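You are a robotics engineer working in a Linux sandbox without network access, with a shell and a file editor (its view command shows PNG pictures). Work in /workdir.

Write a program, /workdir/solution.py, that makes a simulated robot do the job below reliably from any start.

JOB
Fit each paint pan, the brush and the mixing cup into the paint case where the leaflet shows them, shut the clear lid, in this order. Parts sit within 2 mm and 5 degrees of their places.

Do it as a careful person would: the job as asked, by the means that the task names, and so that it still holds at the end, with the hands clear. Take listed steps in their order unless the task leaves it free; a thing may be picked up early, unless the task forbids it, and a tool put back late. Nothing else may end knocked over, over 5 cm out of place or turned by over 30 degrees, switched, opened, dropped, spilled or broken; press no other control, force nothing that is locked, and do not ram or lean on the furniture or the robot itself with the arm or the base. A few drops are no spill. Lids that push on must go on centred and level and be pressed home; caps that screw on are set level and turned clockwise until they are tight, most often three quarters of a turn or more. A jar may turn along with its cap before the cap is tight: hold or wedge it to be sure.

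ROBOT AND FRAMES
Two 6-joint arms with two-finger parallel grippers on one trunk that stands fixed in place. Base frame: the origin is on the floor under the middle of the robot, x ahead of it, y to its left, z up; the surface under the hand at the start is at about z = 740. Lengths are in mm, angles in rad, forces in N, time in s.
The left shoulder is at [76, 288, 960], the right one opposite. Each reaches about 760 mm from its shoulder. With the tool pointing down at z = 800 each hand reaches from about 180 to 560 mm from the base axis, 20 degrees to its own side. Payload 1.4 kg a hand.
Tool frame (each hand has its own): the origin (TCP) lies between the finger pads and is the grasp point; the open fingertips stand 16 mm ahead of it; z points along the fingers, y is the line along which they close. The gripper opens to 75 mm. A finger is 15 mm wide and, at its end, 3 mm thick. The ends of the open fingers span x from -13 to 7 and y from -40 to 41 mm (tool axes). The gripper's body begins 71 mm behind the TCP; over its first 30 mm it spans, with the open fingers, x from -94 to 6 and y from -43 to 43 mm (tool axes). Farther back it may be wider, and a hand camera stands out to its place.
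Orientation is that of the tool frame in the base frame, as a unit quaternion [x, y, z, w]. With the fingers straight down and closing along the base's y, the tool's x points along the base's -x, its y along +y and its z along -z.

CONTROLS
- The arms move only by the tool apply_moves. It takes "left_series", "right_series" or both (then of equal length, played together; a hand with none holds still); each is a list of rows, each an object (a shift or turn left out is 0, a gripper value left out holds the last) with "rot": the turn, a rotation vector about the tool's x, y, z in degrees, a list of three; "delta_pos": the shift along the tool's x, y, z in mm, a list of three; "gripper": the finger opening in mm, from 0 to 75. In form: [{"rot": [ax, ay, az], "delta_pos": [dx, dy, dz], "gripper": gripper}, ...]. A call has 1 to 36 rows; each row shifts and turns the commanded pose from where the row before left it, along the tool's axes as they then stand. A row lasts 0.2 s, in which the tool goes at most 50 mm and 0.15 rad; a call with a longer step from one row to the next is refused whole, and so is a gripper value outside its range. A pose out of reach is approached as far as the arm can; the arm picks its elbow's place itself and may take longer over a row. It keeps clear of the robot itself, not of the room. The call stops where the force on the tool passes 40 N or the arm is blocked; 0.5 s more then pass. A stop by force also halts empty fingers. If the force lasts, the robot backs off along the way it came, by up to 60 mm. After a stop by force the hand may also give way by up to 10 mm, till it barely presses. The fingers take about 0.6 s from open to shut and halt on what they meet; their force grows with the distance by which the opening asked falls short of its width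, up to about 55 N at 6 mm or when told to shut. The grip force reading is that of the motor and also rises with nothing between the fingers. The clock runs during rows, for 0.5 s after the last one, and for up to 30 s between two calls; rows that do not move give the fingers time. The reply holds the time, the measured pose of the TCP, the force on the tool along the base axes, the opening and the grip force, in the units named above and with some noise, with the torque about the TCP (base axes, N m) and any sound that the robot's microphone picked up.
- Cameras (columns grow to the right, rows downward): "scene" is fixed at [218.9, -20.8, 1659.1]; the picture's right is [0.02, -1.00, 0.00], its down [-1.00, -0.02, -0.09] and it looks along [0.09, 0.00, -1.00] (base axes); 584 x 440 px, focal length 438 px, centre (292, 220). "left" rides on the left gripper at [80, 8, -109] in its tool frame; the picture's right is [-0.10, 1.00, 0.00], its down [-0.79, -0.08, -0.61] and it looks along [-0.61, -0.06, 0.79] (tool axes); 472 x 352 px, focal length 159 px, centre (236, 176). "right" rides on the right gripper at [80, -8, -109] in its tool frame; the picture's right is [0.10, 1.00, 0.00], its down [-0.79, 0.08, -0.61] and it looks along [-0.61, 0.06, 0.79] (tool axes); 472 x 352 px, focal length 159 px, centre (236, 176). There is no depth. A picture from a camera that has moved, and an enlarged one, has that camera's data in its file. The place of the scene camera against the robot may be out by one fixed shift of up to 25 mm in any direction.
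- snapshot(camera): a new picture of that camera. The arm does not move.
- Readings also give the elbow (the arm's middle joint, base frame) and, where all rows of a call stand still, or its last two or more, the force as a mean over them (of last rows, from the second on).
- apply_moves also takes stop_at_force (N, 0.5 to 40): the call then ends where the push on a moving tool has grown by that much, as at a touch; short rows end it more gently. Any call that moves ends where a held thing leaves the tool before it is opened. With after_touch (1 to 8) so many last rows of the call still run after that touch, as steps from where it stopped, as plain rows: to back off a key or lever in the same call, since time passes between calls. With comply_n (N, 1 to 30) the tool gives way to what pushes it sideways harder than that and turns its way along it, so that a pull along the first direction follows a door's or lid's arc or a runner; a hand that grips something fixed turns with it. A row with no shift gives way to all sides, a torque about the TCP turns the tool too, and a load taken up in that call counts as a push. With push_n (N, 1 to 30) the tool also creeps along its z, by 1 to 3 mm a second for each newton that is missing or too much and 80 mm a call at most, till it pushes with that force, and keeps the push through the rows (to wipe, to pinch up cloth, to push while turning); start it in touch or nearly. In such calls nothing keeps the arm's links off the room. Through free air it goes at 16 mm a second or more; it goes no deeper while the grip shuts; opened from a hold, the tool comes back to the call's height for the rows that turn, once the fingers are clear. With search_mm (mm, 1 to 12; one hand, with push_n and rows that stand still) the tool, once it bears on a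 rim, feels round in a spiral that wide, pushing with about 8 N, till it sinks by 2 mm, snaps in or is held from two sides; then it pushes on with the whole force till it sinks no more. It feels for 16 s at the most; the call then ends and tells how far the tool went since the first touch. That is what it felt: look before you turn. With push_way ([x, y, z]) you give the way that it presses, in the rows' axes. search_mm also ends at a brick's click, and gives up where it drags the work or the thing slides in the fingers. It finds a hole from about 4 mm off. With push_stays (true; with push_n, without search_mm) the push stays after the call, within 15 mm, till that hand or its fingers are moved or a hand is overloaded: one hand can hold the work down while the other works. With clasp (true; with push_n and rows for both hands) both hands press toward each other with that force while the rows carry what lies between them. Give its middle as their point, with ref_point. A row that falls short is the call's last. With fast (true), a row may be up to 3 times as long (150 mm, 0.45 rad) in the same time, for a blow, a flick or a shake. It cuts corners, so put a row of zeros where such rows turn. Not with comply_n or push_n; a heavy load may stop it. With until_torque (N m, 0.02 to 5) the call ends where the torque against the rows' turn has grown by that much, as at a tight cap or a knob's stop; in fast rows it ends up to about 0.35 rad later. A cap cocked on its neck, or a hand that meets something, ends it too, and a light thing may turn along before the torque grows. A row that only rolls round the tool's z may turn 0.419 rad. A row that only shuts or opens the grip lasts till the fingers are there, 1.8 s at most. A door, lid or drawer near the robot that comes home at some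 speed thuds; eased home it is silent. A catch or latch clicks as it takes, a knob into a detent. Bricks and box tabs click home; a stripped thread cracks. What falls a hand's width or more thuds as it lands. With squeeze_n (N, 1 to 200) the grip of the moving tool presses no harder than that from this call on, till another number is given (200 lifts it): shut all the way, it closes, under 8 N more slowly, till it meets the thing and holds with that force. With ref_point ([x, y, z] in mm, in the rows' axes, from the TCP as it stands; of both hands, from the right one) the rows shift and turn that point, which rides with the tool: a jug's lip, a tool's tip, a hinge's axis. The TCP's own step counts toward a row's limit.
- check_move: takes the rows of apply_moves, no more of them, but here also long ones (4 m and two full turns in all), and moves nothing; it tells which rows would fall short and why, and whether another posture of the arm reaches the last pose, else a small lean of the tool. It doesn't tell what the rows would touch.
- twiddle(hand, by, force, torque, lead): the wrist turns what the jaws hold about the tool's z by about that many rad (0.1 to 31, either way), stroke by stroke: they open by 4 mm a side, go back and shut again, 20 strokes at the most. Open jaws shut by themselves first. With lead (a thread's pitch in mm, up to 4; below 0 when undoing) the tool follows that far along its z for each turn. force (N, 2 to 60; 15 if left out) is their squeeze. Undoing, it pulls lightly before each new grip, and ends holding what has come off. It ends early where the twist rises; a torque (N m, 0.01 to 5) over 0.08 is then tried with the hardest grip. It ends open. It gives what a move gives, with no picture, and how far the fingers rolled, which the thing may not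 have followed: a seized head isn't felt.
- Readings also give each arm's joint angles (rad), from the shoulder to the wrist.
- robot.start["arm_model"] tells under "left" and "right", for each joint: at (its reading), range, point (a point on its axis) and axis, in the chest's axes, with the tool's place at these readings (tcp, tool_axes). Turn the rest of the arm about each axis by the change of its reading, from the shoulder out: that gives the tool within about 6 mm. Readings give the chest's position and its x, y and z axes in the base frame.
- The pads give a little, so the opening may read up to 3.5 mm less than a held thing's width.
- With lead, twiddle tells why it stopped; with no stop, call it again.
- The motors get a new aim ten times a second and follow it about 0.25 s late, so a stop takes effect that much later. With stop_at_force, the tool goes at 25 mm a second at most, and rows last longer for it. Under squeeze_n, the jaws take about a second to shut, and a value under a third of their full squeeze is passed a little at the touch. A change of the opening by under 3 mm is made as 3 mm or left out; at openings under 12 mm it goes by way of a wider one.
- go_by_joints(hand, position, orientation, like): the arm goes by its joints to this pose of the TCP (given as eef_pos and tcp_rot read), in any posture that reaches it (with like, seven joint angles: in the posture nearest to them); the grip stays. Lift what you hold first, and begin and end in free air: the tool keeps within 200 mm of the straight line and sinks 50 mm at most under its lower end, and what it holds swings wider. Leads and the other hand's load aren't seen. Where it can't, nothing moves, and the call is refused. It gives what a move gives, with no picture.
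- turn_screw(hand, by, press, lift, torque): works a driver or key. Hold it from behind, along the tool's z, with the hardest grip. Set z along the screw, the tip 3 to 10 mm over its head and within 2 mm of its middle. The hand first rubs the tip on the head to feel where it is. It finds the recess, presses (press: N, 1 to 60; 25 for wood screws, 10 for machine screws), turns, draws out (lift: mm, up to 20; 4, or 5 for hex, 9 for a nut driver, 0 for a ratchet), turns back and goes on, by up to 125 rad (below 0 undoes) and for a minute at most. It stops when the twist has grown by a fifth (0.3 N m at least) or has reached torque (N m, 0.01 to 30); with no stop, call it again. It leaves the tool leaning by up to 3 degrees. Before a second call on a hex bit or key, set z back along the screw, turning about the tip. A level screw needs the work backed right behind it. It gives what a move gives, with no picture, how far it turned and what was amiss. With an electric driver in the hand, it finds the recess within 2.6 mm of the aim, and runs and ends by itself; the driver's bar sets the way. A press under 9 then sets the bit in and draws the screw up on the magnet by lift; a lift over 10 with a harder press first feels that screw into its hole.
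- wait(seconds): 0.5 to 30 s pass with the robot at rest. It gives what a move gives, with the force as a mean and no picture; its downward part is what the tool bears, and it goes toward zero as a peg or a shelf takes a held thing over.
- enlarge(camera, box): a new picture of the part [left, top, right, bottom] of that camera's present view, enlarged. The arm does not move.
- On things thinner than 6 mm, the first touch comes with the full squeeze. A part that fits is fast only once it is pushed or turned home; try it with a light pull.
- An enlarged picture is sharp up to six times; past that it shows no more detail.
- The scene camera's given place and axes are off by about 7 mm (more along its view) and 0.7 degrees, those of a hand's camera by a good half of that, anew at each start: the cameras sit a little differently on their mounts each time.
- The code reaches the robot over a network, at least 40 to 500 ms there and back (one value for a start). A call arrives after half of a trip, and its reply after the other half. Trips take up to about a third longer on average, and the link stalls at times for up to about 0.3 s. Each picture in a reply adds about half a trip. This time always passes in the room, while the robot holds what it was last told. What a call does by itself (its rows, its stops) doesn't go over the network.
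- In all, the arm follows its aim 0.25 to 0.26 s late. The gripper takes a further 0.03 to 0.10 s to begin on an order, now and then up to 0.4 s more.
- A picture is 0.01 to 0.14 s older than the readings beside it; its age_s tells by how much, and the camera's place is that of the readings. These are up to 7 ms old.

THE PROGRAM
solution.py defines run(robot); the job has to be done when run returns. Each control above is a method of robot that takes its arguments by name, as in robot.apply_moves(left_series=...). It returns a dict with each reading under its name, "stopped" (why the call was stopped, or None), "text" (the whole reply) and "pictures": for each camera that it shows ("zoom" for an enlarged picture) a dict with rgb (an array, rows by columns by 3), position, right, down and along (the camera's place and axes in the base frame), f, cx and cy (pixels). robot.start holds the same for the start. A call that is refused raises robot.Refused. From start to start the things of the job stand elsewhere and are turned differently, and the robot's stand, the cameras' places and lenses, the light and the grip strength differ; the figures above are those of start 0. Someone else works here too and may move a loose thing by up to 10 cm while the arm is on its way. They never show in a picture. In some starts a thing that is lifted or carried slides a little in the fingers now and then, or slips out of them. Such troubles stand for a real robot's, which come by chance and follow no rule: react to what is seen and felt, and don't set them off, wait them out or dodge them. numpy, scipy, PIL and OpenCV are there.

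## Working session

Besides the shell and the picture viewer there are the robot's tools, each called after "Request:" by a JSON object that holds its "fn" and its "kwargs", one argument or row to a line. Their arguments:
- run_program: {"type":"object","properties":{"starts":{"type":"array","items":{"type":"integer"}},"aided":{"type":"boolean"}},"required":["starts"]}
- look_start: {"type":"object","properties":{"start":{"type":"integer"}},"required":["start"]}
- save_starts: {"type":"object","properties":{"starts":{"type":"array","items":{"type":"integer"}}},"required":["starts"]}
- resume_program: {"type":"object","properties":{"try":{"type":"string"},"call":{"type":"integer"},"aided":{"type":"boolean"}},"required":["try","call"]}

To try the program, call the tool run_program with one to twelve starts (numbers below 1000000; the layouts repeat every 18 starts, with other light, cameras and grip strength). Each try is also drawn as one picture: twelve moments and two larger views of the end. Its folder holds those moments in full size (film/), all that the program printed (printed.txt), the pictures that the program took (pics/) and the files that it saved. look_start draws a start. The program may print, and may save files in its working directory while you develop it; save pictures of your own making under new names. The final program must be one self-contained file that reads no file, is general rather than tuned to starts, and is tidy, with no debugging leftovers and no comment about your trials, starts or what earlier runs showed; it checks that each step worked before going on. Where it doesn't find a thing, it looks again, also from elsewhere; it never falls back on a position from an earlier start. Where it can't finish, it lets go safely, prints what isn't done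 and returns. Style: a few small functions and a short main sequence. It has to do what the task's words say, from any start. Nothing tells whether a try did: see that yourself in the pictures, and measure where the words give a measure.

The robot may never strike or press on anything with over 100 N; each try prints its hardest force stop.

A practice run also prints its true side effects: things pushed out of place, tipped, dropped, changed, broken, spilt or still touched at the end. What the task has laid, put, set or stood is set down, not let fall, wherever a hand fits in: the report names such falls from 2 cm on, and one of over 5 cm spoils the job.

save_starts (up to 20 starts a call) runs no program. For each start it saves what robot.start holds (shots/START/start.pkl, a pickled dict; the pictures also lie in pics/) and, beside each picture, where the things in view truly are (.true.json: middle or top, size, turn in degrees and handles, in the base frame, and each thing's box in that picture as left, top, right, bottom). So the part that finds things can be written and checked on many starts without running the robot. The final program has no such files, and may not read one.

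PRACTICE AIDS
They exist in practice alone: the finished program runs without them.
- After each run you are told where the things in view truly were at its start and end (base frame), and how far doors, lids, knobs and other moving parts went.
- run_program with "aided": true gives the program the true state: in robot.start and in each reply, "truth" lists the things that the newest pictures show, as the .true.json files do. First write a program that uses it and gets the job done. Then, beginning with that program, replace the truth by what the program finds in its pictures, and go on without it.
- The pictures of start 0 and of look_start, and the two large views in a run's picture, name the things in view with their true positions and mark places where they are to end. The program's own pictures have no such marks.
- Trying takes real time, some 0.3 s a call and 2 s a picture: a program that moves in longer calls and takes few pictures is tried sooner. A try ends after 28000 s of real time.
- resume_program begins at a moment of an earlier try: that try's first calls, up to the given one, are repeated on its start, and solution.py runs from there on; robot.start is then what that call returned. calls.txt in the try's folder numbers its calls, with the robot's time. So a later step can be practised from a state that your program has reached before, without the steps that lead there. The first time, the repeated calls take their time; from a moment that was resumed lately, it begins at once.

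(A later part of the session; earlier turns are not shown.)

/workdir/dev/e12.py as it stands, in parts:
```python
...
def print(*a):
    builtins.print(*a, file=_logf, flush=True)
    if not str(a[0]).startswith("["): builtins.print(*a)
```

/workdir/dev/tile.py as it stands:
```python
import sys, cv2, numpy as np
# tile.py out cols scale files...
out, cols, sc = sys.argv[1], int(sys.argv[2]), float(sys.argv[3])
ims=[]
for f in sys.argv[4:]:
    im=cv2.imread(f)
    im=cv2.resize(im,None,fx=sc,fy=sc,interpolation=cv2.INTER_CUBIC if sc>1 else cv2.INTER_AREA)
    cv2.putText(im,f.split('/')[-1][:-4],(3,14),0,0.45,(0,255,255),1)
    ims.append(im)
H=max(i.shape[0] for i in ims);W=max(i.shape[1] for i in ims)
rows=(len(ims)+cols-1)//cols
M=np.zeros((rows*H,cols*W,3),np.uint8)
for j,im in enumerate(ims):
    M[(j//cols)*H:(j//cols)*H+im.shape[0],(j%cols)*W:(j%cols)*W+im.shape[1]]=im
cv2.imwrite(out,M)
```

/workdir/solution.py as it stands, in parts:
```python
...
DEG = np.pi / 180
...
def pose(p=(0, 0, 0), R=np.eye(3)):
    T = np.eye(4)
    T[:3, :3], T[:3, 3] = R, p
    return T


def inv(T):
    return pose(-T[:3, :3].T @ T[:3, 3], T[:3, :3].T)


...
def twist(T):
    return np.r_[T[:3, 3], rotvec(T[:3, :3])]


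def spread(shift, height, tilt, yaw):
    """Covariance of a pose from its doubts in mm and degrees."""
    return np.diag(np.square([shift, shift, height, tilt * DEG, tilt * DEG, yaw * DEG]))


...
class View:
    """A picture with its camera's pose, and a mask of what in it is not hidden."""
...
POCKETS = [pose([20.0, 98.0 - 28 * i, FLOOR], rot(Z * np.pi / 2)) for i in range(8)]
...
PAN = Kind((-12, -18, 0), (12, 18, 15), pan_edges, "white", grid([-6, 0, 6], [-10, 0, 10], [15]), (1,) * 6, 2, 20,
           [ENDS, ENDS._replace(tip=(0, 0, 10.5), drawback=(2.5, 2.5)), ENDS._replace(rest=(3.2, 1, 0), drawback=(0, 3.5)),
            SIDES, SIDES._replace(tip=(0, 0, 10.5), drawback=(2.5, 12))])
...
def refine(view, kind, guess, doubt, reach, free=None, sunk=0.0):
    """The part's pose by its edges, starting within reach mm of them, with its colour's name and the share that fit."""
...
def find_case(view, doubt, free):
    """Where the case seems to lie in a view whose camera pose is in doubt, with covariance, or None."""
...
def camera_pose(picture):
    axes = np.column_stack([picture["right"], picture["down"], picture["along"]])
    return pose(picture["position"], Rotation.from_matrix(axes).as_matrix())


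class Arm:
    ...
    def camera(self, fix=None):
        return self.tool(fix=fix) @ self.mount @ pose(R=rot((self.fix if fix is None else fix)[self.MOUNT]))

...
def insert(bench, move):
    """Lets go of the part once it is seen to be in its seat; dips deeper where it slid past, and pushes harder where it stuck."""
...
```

Request:
{"fn": "run_program", "kwargs": {
  "starts": [144,145,146,147,148,149,150,151,152]
}}

```text
start 144: the program ran to its end; ended at 1057 s after 450 calls; force stops 0; side effects: none; picture: runs/048_start144/film.png
truly, at the start (base frame, mm): red paint pan middle [510.0, -63.0, 747.0], turned -46.0 degrees; orange paint pan middle [537.0, 52.0, 747.0], turned -134.0 degrees; yellow paint pan middle [312.0, -233.0, 747.0], turned 64.0 degrees; green paint pan middle [301.0, 242.0, 747.0], turned 61.0 degrees; blue paint pan middle [512.0, 174.0, 747.0], turned -106.0 degrees; purple paint pan middle [322.0, -61.0, 747.0], turned 155.0 degrees; brown paint pan middle [231.0, -43.0, 747.0], turned 94.0 degrees; black paint pan middle [260.0, 80.0, 747.0], turned 101.0 degrees; paint brush middle [274.0, -171.0, 746.0], turned 177.0 degrees; mixing cup middle [522.0, -199.0, 748.0], turned 110.0 degrees; clear lid middle [501.0, 0.0, 787.0], turned to 130.0 degrees (shut 0.0, open 130.0); paint case middle [415.0, 0.0, 749.0], turned -90.0 degrees; leaflet middle [684.0, 0.0, 873.0], turned -90.0 degrees
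truly, at the end (base frame, mm): red paint pan middle [435.0, 98.0, 756.0], turned -90.0 degrees; orange paint pan middle [434.0, 69.0, 756.0], turned 90.0 degrees; yellow paint pan middle [434.0, 42.0, 756.0], turned 90.0 degrees; green paint pan middle [434.0, 14.0, 756.0], turned -90.0 degrees; blue paint pan middle [434.0, -14.0, 756.0], turned 90.0 degrees; purple paint pan middle [435.0, -42.0, 756.0], turned -89.0 degrees; brown paint pan middle [434.0, -70.0, 756.0], turned -90.0 degrees; black paint pan middle [435.0, -98.0, 756.0], turned 90.0 degrees; paint brush middle [391.0, 27.0, 758.0], turned -90.0 degrees; mixing cup middle [391.0, -86.0, 757.0], turned -177.0 degrees; clear lid middle [414.0, -1.0, 765.0], turned to -0.0 degrees (shut 0.0, open 130.0)
truly, parts that move: clear lid turns from 0 (shut) to 130 (open) degrees: 130 at the start, -0 to 130 on the way, -0 at the end
Done: all parts are in their places and the lid is shut.

start 145: the program ran to its end; ended at 982 s after 428 calls; force stops 0; side effects: none; picture: runs/048_start145/film.png
truly, at the start (base frame, mm): red paint pan middle [436.0, -264.0, 747.0], turned 178.0 degrees; orange paint pan middle [519.0, 155.0, 747.0], turned -94.0 degrees; yellow paint pan middle [213.0, -135.0, 747.0], turned 44.0 degrees; green paint pan middle [531.0, 86.0, 747.0], turned -81.0 degrees; blue paint pan middle [329.0, 19.0, 747.0], turned -52.0 degrees; purple paint pan middle [309.0, -270.0, 747.0], turned -70.0 degrees; brown paint pan middle [418.0, 214.0, 747.0], turned -103.0 degrees; black paint pan middle [254.0, 18.0, 747.0], turned 4.0 degrees; paint brush middle [430.0, -372.0, 746.0], turned 175.0 degrees; mixing cup middle [300.0, -165.0, 748.0],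 turned -140.0 degrees; clear lid middle [501.0, -50.0, 787.0], turned to 130.0 degrees (shut 0.0, open 130.0); paint case middle [415.0, -50.0, 749.0], turned -90.0 degrees
truly, at the end (base frame, mm): red paint pan middle [435.0, 48.0, 756.0], turned 90.0 degrees; orange paint pan middle [434.0, 20.0, 756.0], turned -90.0 degrees; yellow paint pan middle [434.0, -8.0, 756.0], turned 90.0 degrees; green paint pan middle [435.0, -36.0, 756.0], turned 90.0 degrees; blue paint pan middle [434.0, -64.0, 756.0], turned -90.0 degrees; purple paint pan middle [434.0, -92.0, 756.0], turned 90.0 degrees; brown paint pan middle [435.0, -120.0, 756.0], turned -90.0 degrees; black paint pan middle [434.0, -149.0, 756.0], turned 90.0 degrees; paint brush middle [391.0, -23.0, 758.0], turned -90.0 degrees; mixing cup middle [391.0, -136.0, 757.0], turned -159.0 degrees; clear lid middle [413.0, -50.0, 765.0], turned to -0.0 degrees (shut 0.0, open 130.0); paint case middle [414.0, -50.0, 749.0], turned -90.0 degrees
truly, parts that move: clear lid turns from 0 (shut) to 130 (open) degrees: 130 at the start, -0 to 130 on the way, -0 at the end
Done: all parts are in their places and the lid is shut.

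start 146: the program ran to its end; ended at 1070 s after 423 calls; force stops 0; side effects: none; picture: runs/048_start146/film.png
truly, at the start (base frame, mm): red paint pan middle [228.0, 178.0, 747.0], turned 28.0 degrees; orange paint pan middle [367.0, 303.0, 747.0], turned 79.0 degrees; yellow paint pan middle [508.0, -58.0, 747.0], turned -94.0 degrees; green paint pan middle [283.0, 266.0, 747.0], turned 55.0 degrees; blue paint pan middle [488.0, 371.0, 747.0], turned -43.0 degrees; purple paint pan middle [379.0, -191.0, 747.0], turned 147.0 degrees; brown paint pan middle [213.0, 8.0, 747.0], turned 60.0 degrees; black paint pan middle [354.0, 450.0, 747.0], turned -80.0 degrees; paint brush middle [231.0, 427.0, 746.0], turned 112.0 degrees; mixing cup middle [318.0, -161.0, 748.0], turned 64.0 degrees; clear lid middle [501.0, 100.0, 787.0], turned to 130.0 degrees (shut 0.0, open 130.0); paint case middle [415.0, 100.0, 749.0], turned -90.0 degrees; leaflet middle [684.0, 100.0, 873.0], turned -90.0 degrees
truly, at the end (base frame, mm): red paint pan middle [435.0, 198.0, 756.0], turned -90.0 degrees; orange paint pan middle [435.0, 170.0, 756.0], turned -90.0 degrees; yellow paint pan middle [435.0, 142.0, 756.0], turned -90.0 degrees; green paint pan middle [435.0, 114.0, 756.0], turned -90.0 degrees; blue paint pan middle [435.0, 86.0, 756.0], turned -90.0 degrees; purple paint pan middle [435.0, 58.0, 756.0], turned 90.0 degrees; brown paint pan middle [435.0, 30.0, 756.0], turned 90.0 degrees; black paint pan middle [435.0, 2.0, 756.0], turned 90.0 degrees; paint brush middle [392.0, 128.0, 758.0], turned -90.0 degrees; mixing cup middle [392.0, 13.0, 757.0], turned 2.0 degrees; clear lid middle [414.0, 100.0, 765.0], turned to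 -0.0 degrees (shut 0.0, open 130.0); paint case middle [415.0, 100.0, 749.0], turned -90.0 degrees
truly, parts that move: clear lid turns from 0 (shut) to 130 (open) degrees: 130 at the start, -0 to 130 on the way, -0 at the end
Done: all parts are in their places and the lid is shut.

start 147: the program ran to its end; ended at 1056 s after 429 calls; force stops 0; side effects: none; picture: runs/048_start147/film.png
truly, at the start (base frame, mm): red paint pan middle [676.0, -118.0, 747.0], turned -171.0 degrees; orange paint pan middle [560.0, 370.0, 747.0], turned -172.0 degrees; yellow paint pan middle [338.0, -68.0, 747.0], turned 4.0 degrees; green paint pan middle [498.0, 310.0, 747.0], turned 92.0 degrees; blue paint pan middle [348.0, 272.0, 747.0], turned 53.0 degrees; purple paint pan middle [400.0, -109.0, 747.0], turned 35.0 degrees; brown paint pan middle [314.0, 164.0, 747.0], turned -82.0 degrees; black paint pan middle [390.0, 354.0, 747.0], turned -149.0 degrees; paint brush middle [461.0, -179.0, 746.0], turned 80.0 degrees; mixing cup middle [308.0, -222.0, 748.0], turned -74.0 degrees; clear lid middle [551.0, 100.0, 787.0], turned to 130.0 degrees (shut 0.0, open 130.0); paint case middle [465.0, 100.0, 749.0], turned -90.0 degrees; leaflet middle [708.0, 190.0, 873.0], turned -88.0 degrees
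truly, at the end (base frame, mm): red paint pan middle [485.0, 199.0, 756.0], turned -90.0 degrees; orange paint pan middle [485.0, 171.0, 756.0], turned 90.0 degrees; yellow paint pan middle [485.0, 142.0, 756.0], turned -90.0 degrees; green paint pan middle [485.0, 114.0, 756.0], turned -90.0 degrees; blue paint pan middle [484.0, 86.0, 756.0], turned -90.0 degrees; purple paint pan middle [485.0, 58.0, 756.0], turned -90.0 degrees; brown paint pan middle [484.0, 30.0, 756.0], turned -90.0 degrees; black paint pan middle [484.0, 3.0, 756.0], turned 90.0 degrees; paint brush middle [441.0, 129.0, 758.0], turned -90.0 degrees; mixing cup middle [441.0, 14.0, 757.0], turned -134.0 degrees; clear lid middle [464.0, 101.0, 765.0], turned to -0.0 degrees (shut 0.0, open 130.0); paint case middle [465.0, 101.0, 749.0], turned -90.0 degrees
truly, parts that move: clear lid turns from 0 (shut) to 130 (open) degrees: 130 at the start, -0 to 130 on the way, -0 at the end
Done: all parts are in their places and the lid is shut.

start 148: the program ran to its end; ended at 1185 s after 490 calls; force stops 0; side effects: none; picture: runs/048_start148/film.png
truly, at the start (base frame, mm): red paint pan middle [415.0, -240.0, 747.0], turned -28.0 degrees; orange paint pan middle [346.0, 118.0, 747.0], turned -9.0 degrees; yellow paint pan middle [402.0, -176.0, 747.0], turned -44.0 degrees; green paint pan middle [382.0, 26.0, 747.0], turned 139.0 degrees; blue paint pan middle [309.0, 211.0, 747.0], turned 37.0 degrees; purple paint pan middle [477.0, -303.0, 747.0], turned 7.0 degrees; brown paint pan middle [465.0, 193.0, 747.0], turned 41.0 degrees; black paint pan middle [397.0, 361.0, 747.0], turned -126.0 degrees; paint brush middle [572.0, -205.0, 746.0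], turned 84.0 degrees; mixing cup middle [272.0, -121.0, 748.0], turned 94.0 degrees; clear lid middle [551.0, 0.0, 787.0], turned to 130.0 degrees (shut 0.0, open 130.0); paint case middle [465.0, 0.0, 749.0], turned -90.0 degrees; leaflet middle [717.0, 42.0, 873.0], turned -93.0 degrees
truly, at the end (base frame, mm): red paint pan middle [485.0, 99.0, 756.0], turned 89.0 degrees; orange paint pan middle [486.0, 70.0, 756.0], turned -90.0 degrees; yellow paint pan middle [486.0, 43.0, 756.0], turned -90.0 degrees; green paint pan middle [485.0, 15.0, 756.0], turned 90.0 degrees; blue paint pan middle [485.0, -13.0, 756.0], turned 90.0 degrees; purple paint pan middle [485.0, -41.0, 756.0], turned 90.0 degrees; brown paint pan middle [485.0, -69.0, 756.0], turned -90.0 degrees; black paint pan middle [485.0, -98.0, 756.0], turned 90.0 degrees; paint brush middle [443.0, 29.0, 758.0], turned -90.0 degrees; mixing cup middle [442.0, -85.0, 757.0], turned 0.0 degrees; clear lid middle [464.0, 0.0, 765.0], turned to 0.0 degrees (shut 0.0, open 130.0)
truly, parts that move: clear lid turns from 0 (shut) to 130 (open) degrees: 130 at the start, 0 to 130 on the way, 0 at the end
Trying again: the black part would not go in.
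Done: all parts are in their places and the lid is shut.

start 149: the program ran to its end; ended at 1293 s after 490 calls; force stops 0; side effects: none; picture: runs/048_start149/film.png
truly, at the start (base frame, mm): red paint pan middle [338.0, -190.0, 747.0], turned -169.0 degrees; orange paint pan middle [285.0, 299.0, 747.0], turned 119.0 degrees; yellow paint pan middle [461.0, -303.0, 747.0], turned 62.0 degrees; green paint pan middle [566.0, 20.0, 747.0], turned 171.0 degrees; blue paint pan middle [536.0, 287.0, 747.0], turned -50.0 degrees; purple paint pan middle [594.0, -80.0, 747.0], turned -57.0 degrees; brown paint pan middle [343.0, 97.0, 747.0], turned 169.0 degrees; black paint pan middle [379.0, 173.0, 747.0], turned 90.0 degrees; paint brush middle [504.0, 199.0, 746.0], turned 176.0 degrees; mixing cup middle [450.0, -216.0, 748.0], turned 144.0 degrees; clear lid middle [551.0, 0.0, 787.0], turned to 130.0 degrees (shut 0.0, open 130.0); paint case middle [465.0, 0.0, 749.0], turned -90.0 degrees; leaflet middle [734.0, 0.0, 873.0], turned -90.0 degrees
truly, at the end (base frame, mm): red paint pan middle [485.0, 98.0, 756.0], turned -90.0 degrees; orange paint pan middle [485.0, 70.0, 756.0], turned 90.0 degrees; yellow paint pan middle [485.0, 42.0, 756.0], turned -90.0 degrees; green paint pan middle [485.0, 14.0, 756.0], turned -90.0 degrees; blue paint pan middle [485.0, -14.0, 756.0], turned -90.0 degrees; purple paint pan middle [485.0, -42.0, 756.0], turned -89.0 degrees; brown paint pan middle [485.0, -70.0, 756.0], turned -90.0 degrees; black paint pan middle [484.0, -98.0, 756.0], turned 90.0 degrees; paint brush middle [442.0, 27.0, 758.0], turned -90.0 degrees; mixing cup middle [442.0, -86.0, 757.0], turned 153.0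 degrees; clear lid middle [464.0, 0.0, 765.0], turned to -0.0 degrees (shut 0.0, open 130.0)
truly, parts that move: clear lid turns from 0 (shut) to 130 (open) degrees: 130 at the start, -0 to 130 on the way, -0 at the end
Done: all parts are in their places and the lid is shut.

start 150: the program ran to its end; ended at 1183 s after 491 calls; force stops 0; side effects: none; picture: runs/048_start150/film.png
truly, at the start (base frame, mm): red paint pan middle [336.0, -126.0, 747.0], turned 61.0 degrees; orange paint pan middle [371.0, 318.0, 747.0], turned -157.0 degrees; yellow paint pan middle [579.0, -67.0, 747.0], turned 177.0 degrees; green paint pan middle [478.0, 382.0, 747.0], turned -74.0 degrees; blue paint pan middle [490.0, 312.0, 747.0], turned 42.0 degrees; purple paint pan middle [418.0, -235.0, 747.0], turned -34.0 degrees; brown paint pan middle [346.0, 208.0, 747.0], turned -119.0 degrees; black paint pan middle [548.0, 334.0, 747.0], turned 51.0 degrees; paint brush middle [406.0, -92.0, 746.0], turned -86.0 degrees; mixing cup middle [472.0, -154.0, 748.0], turned 121.0 degrees; clear lid middle [601.0, 100.0, 787.0], turned to 130.0 degrees (shut 0.0, open 130.0)
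truly, at the end (base frame, mm): red paint pan middle [534.0, 197.0, 756.0], turned 90.0 degrees; orange paint pan middle [534.0, 170.0, 756.0], turned 90.0 degrees; yellow paint pan middle [534.0, 142.0, 756.0], turned -90.0 degrees; green paint pan middle [535.0, 114.0, 756.0], turned -90.0 degrees; blue paint pan middle [534.0, 86.0, 756.0], turned -90.0 degrees; purple paint pan middle [535.0, 57.0, 756.0], turned -90.0 degrees; brown paint pan middle [535.0, 30.0, 756.0], turned 90.0 degrees; black paint pan middle [535.0, 2.0, 756.0], turned -90.0 degrees; paint brush middle [491.0, 128.0, 758.0], turned -90.0 degrees; mixing cup middle [491.0, 14.0, 757.0], turned 141.0 degrees; clear lid middle [514.0, 99.0, 765.0], turned to -0.0 degrees (shut 0.0, open 130.0); paint case middle [515.0, 99.0, 749.0], turned -90.0 degrees
truly, parts that move: clear lid turns from 0 (shut) to 130 (open) degrees: 130 at the start, -0 to 130 on the way, -0 at the end
Done: all parts are in their places and the lid is shut.

start 151: the program ran to its end; ended at 898 s after 400 calls; force stops 0; side effects: none; picture: runs/048_start151/film.png
truly, at the start (base frame, mm): red paint pan middle [260.0, 117.0, 747.0], turned -9.0 degrees; orange paint pan middle [360.0, 260.0, 747.0], turned -128.0 degrees; yellow paint pan middle [367.0, -9.0, 747.0], turned 75.0 degrees; green paint pan middle [513.0, 416.0, 747.0], turned -36.0 degrees; blue paint pan middle [570.0, 381.0, 747.0], turned 8.0 degrees; purple paint pan middle [458.0, -143.0, 747.0], turned 122.0 degrees; brown paint pan middle [371.0, 436.0, 747.0], turned -169.0 degrees; black paint pan middle [436.0, 299.0, 747.0], turned 25.0 degrees; paint brush middle [347.0, 375.0, 746.0], turned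 -166.0 degrees; mixing cup middle [672.0, -130.0, 748.0], turned -179.0 degrees; clear lid middle [551.0, 100.0, 787.0], turned to 130.0 degrees (shut 0.0, open 130.0); paint case middle [465.0, 100.0, 749.0], turned -90.0 degrees; leaflet middle [714.0, 199.0, 873.0], turned -89.0 degrees
truly, at the end (base frame, mm): red paint pan middle [485.0, 197.0, 756.0], turned 90.0 degrees; orange paint pan middle [485.0, 170.0, 756.0], turned 90.0 degrees; yellow paint pan middle [485.0, 142.0, 756.0], turned 90.0 degrees; green paint pan middle [485.0, 114.0, 756.0], turned -90.0 degrees; blue paint pan middle [485.0, 86.0, 756.0], turned -90.0 degrees; purple paint pan middle [484.0, 58.0, 756.0], turned 90.0 degrees; brown paint pan middle [485.0, 30.0, 756.0], turned 90.0 degrees; black paint pan middle [485.0, 2.0, 756.0], turned -90.0 degrees; paint brush middle [442.0, 127.0, 758.0], turned -90.0 degrees; mixing cup middle [441.0, 14.0, 757.0], turned -177.0 degrees; clear lid middle [464.0, 99.0, 765.0], turned to -0.0 degrees (shut 0.0, open 130.0); paint case middle [465.0, 99.0, 749.0], turned -90.0 degrees
truly, parts that move: clear lid turns from 0 (shut) to 130 (open) degrees: 130 at the start, -0 to 130 on the way, -0 at the end
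Done: all parts are in their places and the lid is shut.

start 152: the program ran to its end; ended at 1238 s after 444 calls; force stops 0; side effects: none; picture: runs/048_start152/film.png
truly, at the start (base frame, mm): red paint pan middle [471.0, -209.0, 747.0], turned -151.0 degrees; orange paint pan middle [340.0, 222.0, 747.0], turned -85.0 degrees; yellow paint pan middle [367.0, -271.0, 747.0], turned -174.0 degrees; green paint pan middle [225.0, 319.0, 747.0], turned -36.0 degrees; blue paint pan middle [348.0, 454.0, 747.0], turned -120.0 degrees; purple paint pan middle [224.0, 64.0, 747.0], turned 0.0 degrees; brown paint pan middle [210.0, 220.0, 747.0], turned -40.0 degrees; black paint pan middle [326.0, 363.0, 747.0], turned -90.0 degrees; paint brush middle [440.0, 293.0, 746.0], turned -60.0 degrees; mixing cup middle [289.0, -169.0, 748.0], turned 97.0 degrees; clear lid middle [501.0, 50.0, 787.0], turned to 130.0 degrees (shut 0.0, open 130.0); paint case middle [415.0, 50.0, 749.0], turned -90.0 degrees; leaflet middle [646.0, 99.0, 873.0], turned -91.0 degrees
truly, at the end (base frame, mm): red paint pan middle [435.0, 148.0, 756.0], turned 90.0 degrees; orange paint pan middle [435.0, 120.0, 756.0], turned -90.0 degrees; yellow paint pan middle [435.0, 92.0, 756.0], turned 90.0 degrees; green paint pan middle [435.0, 64.0, 756.0], turned -90.0 degrees; blue paint pan middle [434.0, 36.0, 756.0], turned 90.0 degrees; purple paint pan middle [435.0, 8.0, 756.0], turned -90.0 degrees; brown paint pan middle [434.0, -20.0, 756.0], turned -90.0 degrees; black paint pan middle [434.0, -48.0, 756.0], turned 90.0 degrees; paint brush middle [392.0, 78.0, 758.0], turned -90.0 degrees; mixing cup middle [391.0, -36.0, 757.0], turned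 25.0 degrees; clear lid middle [413.0, 50.0, 765.0], turned to -0.0 degrees (shut 0.0, open 130.0); paint case middle [414.0, 50.0, 749.0], turned -90.0 degrees
truly, parts that move: clear lid turns from 0 (shut) to 130 (open) degrees: 130 at the start, -0 to 130 on the way, -0 at the end
Done: all parts are in their places and the lid is shut.
```

View /workdir/runs/048_start148/film.png

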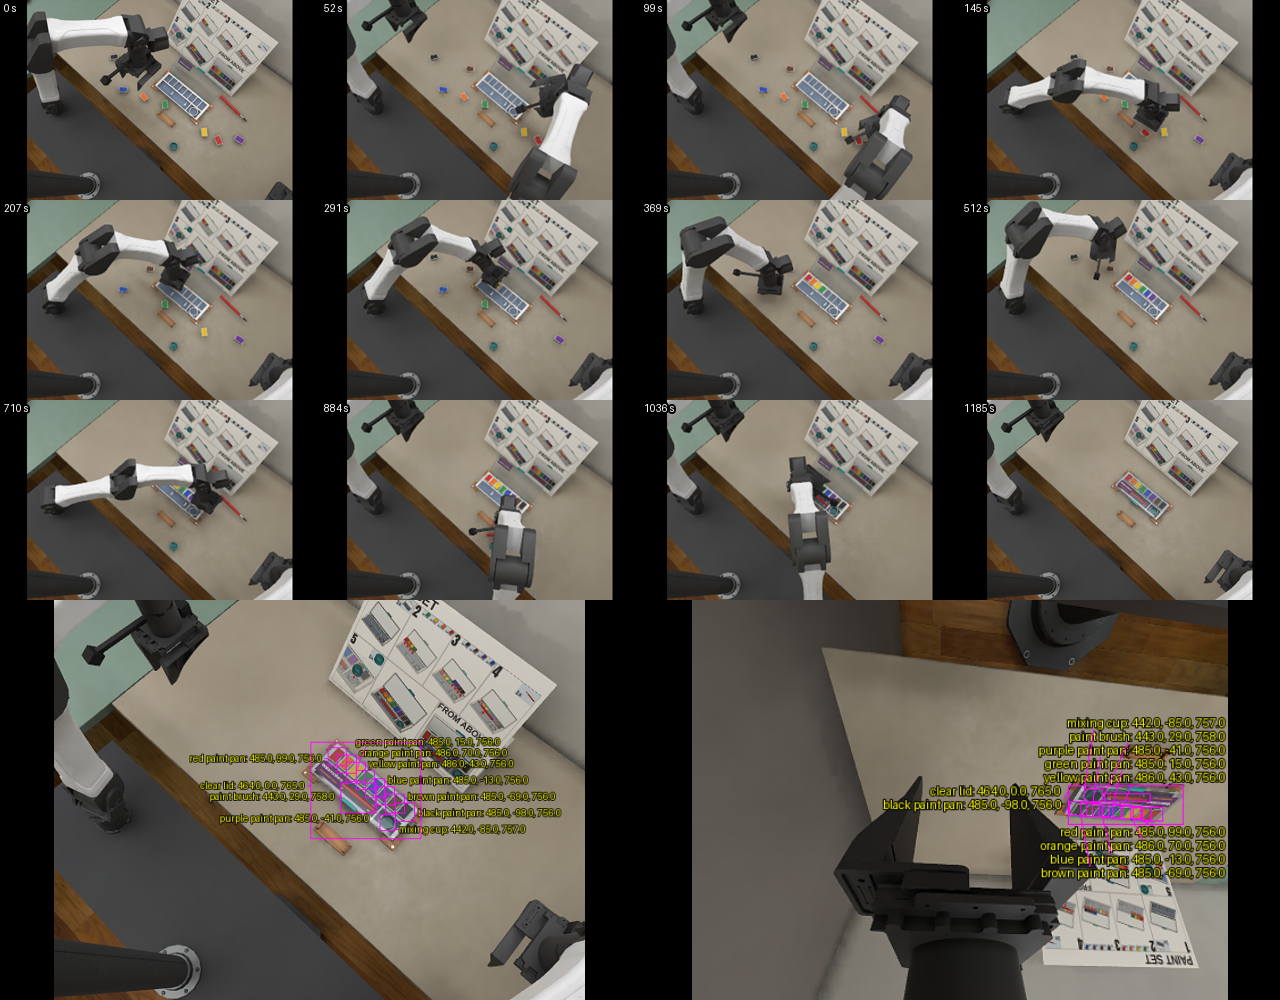

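```bash
cd /workdir; ls runs/048_start148; sed -n 300,400p runs/048_start148/calls.txt | cut -c1-200; ls runs/048_start148/pics | tail -150 | head -120 | grep png | tr '\n' ' '
```

```text
calls.txt
film
film.png
pics
printed.txt
solution.py
300 692.4 s enlarge
301 696.1 s apply_moves
302 698.8 s apply_moves
303 701.8 s apply_moves
304 703.7 s apply_moves
305 709.6 s apply_moves
306 709.7 s enlarge
307 712.2 s apply_moves
308 717.3 s apply_moves
309 717.5 s snapshot
310 717.7 s enlarge
311 721.2 s apply_moves
312 723.9 s apply_moves
313 726.9 s apply_moves
314 728.8 s apply_moves
315 734.7 s apply_moves
316 734.8 s enlarge
317 737.3 s apply_moves
318 739.0 s wait
319 740.6 s apply_moves
320 748.5 s apply_moves
321 755.3 s apply_moves
322 755.5 s snapshot
323 759.3 s apply_moves
324 761.1 s apply_moves
325 762.2 s apply_moves
326 765.0 s apply_moves
327 766.3 s apply_moves
328 767.3 s apply_moves
329 770.2 s apply_moves
330 770.4 s snapshot
331 770.7 s enlarge
332 774.3 s apply_moves
333 775.2 s apply_moves
334 775.4 s enlarge
335 779.0 s apply_moves
336 779.9 s apply_moves
337 780.0 s enlarge
338 782.1 s apply_moves
339 784.6 s apply_moves
340 788.2 s apply_moves
341 796.1 s apply_moves
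342 796.2 s snapshot
343 796.5 s enlarge
344 800.0 s apply_moves
345 802.1 s apply_moves
346 804.5 s apply_moves
347 806.0 s apply_moves
348 810.5 s apply_moves
349 810.6 s enlarge
350 812.8 s apply_moves
351 814.0 s apply_moves
352 816.5 s apply_moves
353 816.7 s enlarge
354 820.0 s apply_moves
355 828.0 s apply_moves
356 829.4 s apply_moves
357 837.4 s apply_moves
358 843.0 s apply_moves
359 843.2 s snapshot
360 843.8 s enlarge
361 848.0 s apply_moves
362 848.8 s apply_moves
363 849.0 s enlarge
364 851.5 s apply_moves
365 854.2 s apply_moves
366 857.1 s apply_moves
367 860.7 s apply_moves
368 864.3 s apply_moves
369 864.5 s snapshot
370 868.2 s apply_moves
371 870.1 s apply_moves
372 871.4 s apply_moves
373 874.0 s apply_moves
374 875.6 s apply_moves
375 879.1 s apply_moves
376 879.2 s snapshot
377 879.6 s enlarge
378 883.6 s apply_moves
379 884.5 s apply_moves
380 884.6 s enlarge
381 888.6 s apply_moves
382 889.4 s apply_moves
383 889.6 s enlarge
384 892.1 s apply_moves
385 894.8 s apply_moves
386 903.2 s apply_moves
387 906.3 s apply_moves
388 910.9 s apply_moves
389 911.1 s snapshot
390 911.4 s enlarge
391 914.7 s apply_moves
392 915.9 s apply_moves
393 916.9 s apply_moves
394 918.4 s apply_moves
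395 919.5 s apply_moves
396 919.6 s enlarge
397 922.0 s apply_moves
398 924.0 s apply_moves
399 926.1 s apply_moves
400 926.3 s enlarge
283_zoom.png 287_zoom.png 292_left.png 293_zoom.png 296_zoom.png 301_left.png 302_zoom.png 309_zoom.png 312_left.png 313_zoom.png 320_zoom.png 323_left.png 324_zoom.png 330_zoom.png 333_left.png 334_zoom.png 341_zoom.png 344_left.png 345_zoom.png 352_zoom.png 355_left.png 356_zoom.png 362_zoom.png 369_left.png 377_left.png 378_zoom.png 381_zoom.png 384_zoom.png 390_left.png 391_zoom.png 397_zoom.png 401_zoom.png 408_right.png 409_zoom.png 412_zoom.png 418_right.png 425_right.png 426_zoom.png 430_zoom.png 433_zoom.png 439_right.png 440_zoom.png 446_zoom.png 450_zoom.png 455_right.png 456_zoom.png 459_right.png 460_zoom.png 463_zoom.png 466_zoom.png 471_right.png 472_zoom.png 479_zoom.png 483_zoom.png 486_right.png 487_zoom.png 488_zoom.png 489_zoom.png 490_zoom.png 491_zoom.png 
```

```bash
cd /workdir/runs/048_start148/pics && python /workdir/dev/tile.py /workdir/view/t148.png 3 1.0 302_zoom.png 309_zoom.png 320_zoom.png 330_zoom.png 341_zoom.png 352_zoom.png 362_zoom.png 391_zoom.png 397_zoom.png
```

```text
(no output)
```

View /workdir/view/t148.png

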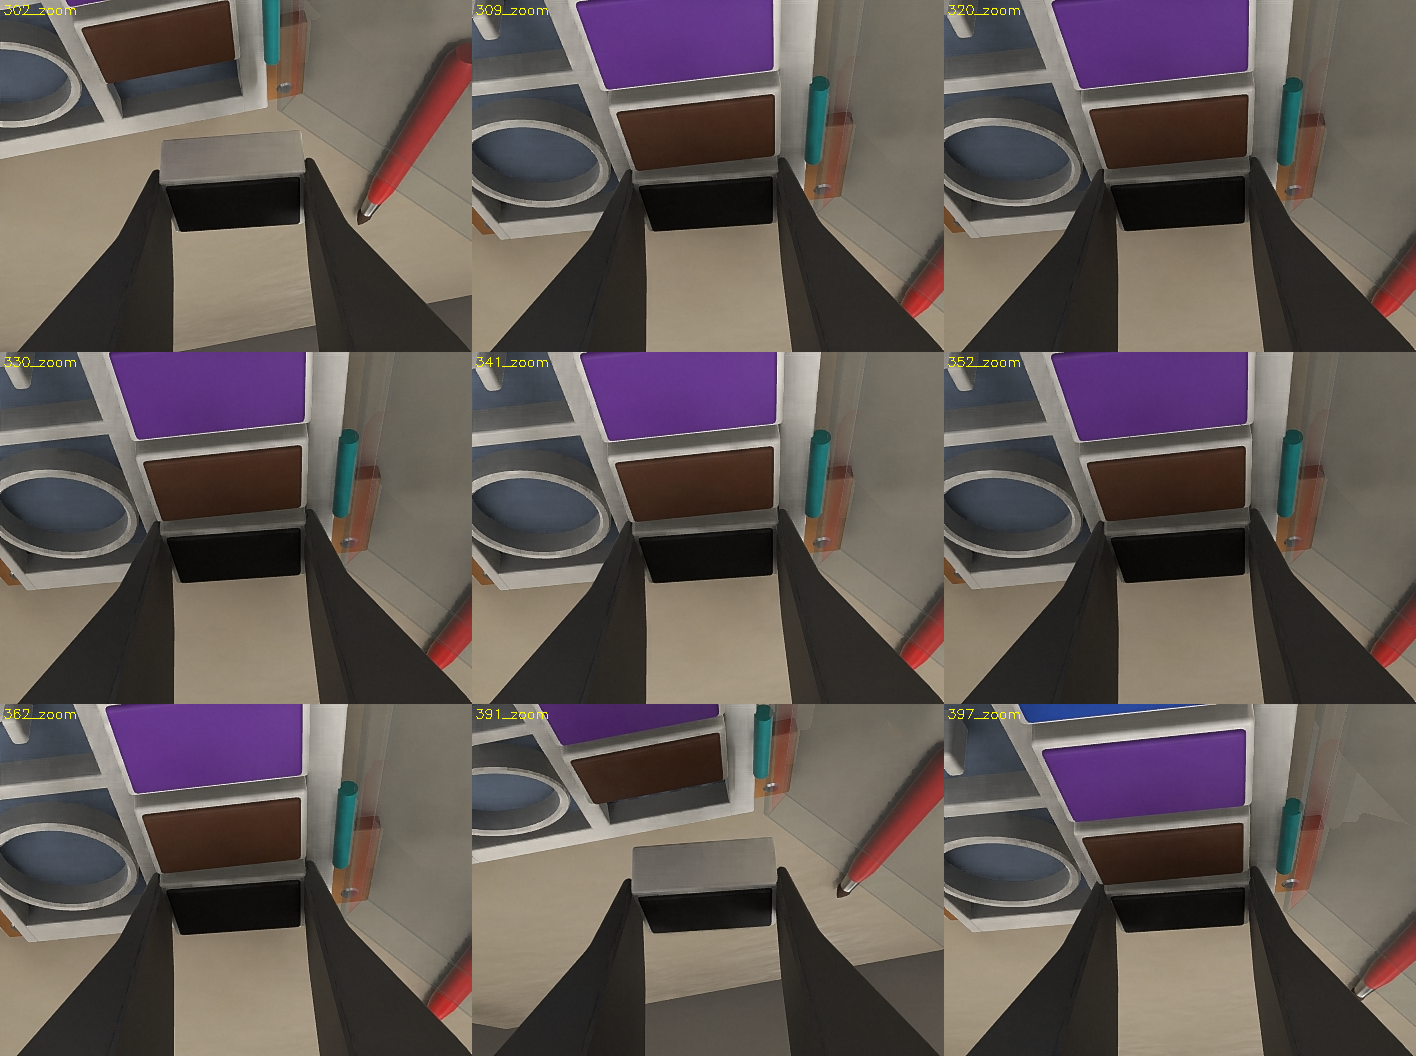

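```bash
cd /workdir && cat runs/048_start148/pics/309_zoom.json; cat > dev/t148.py <<'E'
import sys, json, numpy as np
sys.path.insert(0,'/workdir')
from solution import *
from PIL import Image
np.set_printoptions(precision=1, suppress=True)
d='runs/048_start148/pics/'
origin=np.array([465,0,756.])
def load(n):
    j=json.load(open(d+n+'.json')); j['rgb']=np.array(Image.open(d+n+'.png').convert('RGB'))
    return j
for n in ['309','320','330','341','352','362','397','401']:
    p=load(n+'_zoom')
    v=View(p, pose(-origin)@camera_pose(p))
    r=find_case(v, spread(15,15,4,4), v.free)
    if r is None: print(n,'no case'); continue
    v.camera=inv(r[0])@v.camera
    out=[]
    for name,i in (('purple',5),('brown',6),('black',7)):
        T,c,sh=refine(v,PAN,POCKETS[i],spread(2,2,4,3),3)
        out.append(f"{c} {T[:3,3]-POCKETS[i][:3,3]} tilt {twist(inv(POCKETS[i])@T)[3:]/DEG} sh {sh:.2f}")
    print(n, v.camera[:3,3], np.sqrt(np.diag(r[1]))[:3], *out, sep='\n   ')
E
python dev/t148.py
```

```text
{"position": [491.8, 15.0, 849.3], "right": [0.981, -0.1228, 0.1505], "down": [-0.1899, -0.4421, 0.8767], "along": [-0.0411, -0.8885, -0.457], "f": 606.0, "cx": 239.8, "cy": 228.1, "age_s": 0.025}309 no case
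320 no case
330 no case
341 no case
352 no case
362 no case
397 no case
401 no case
```

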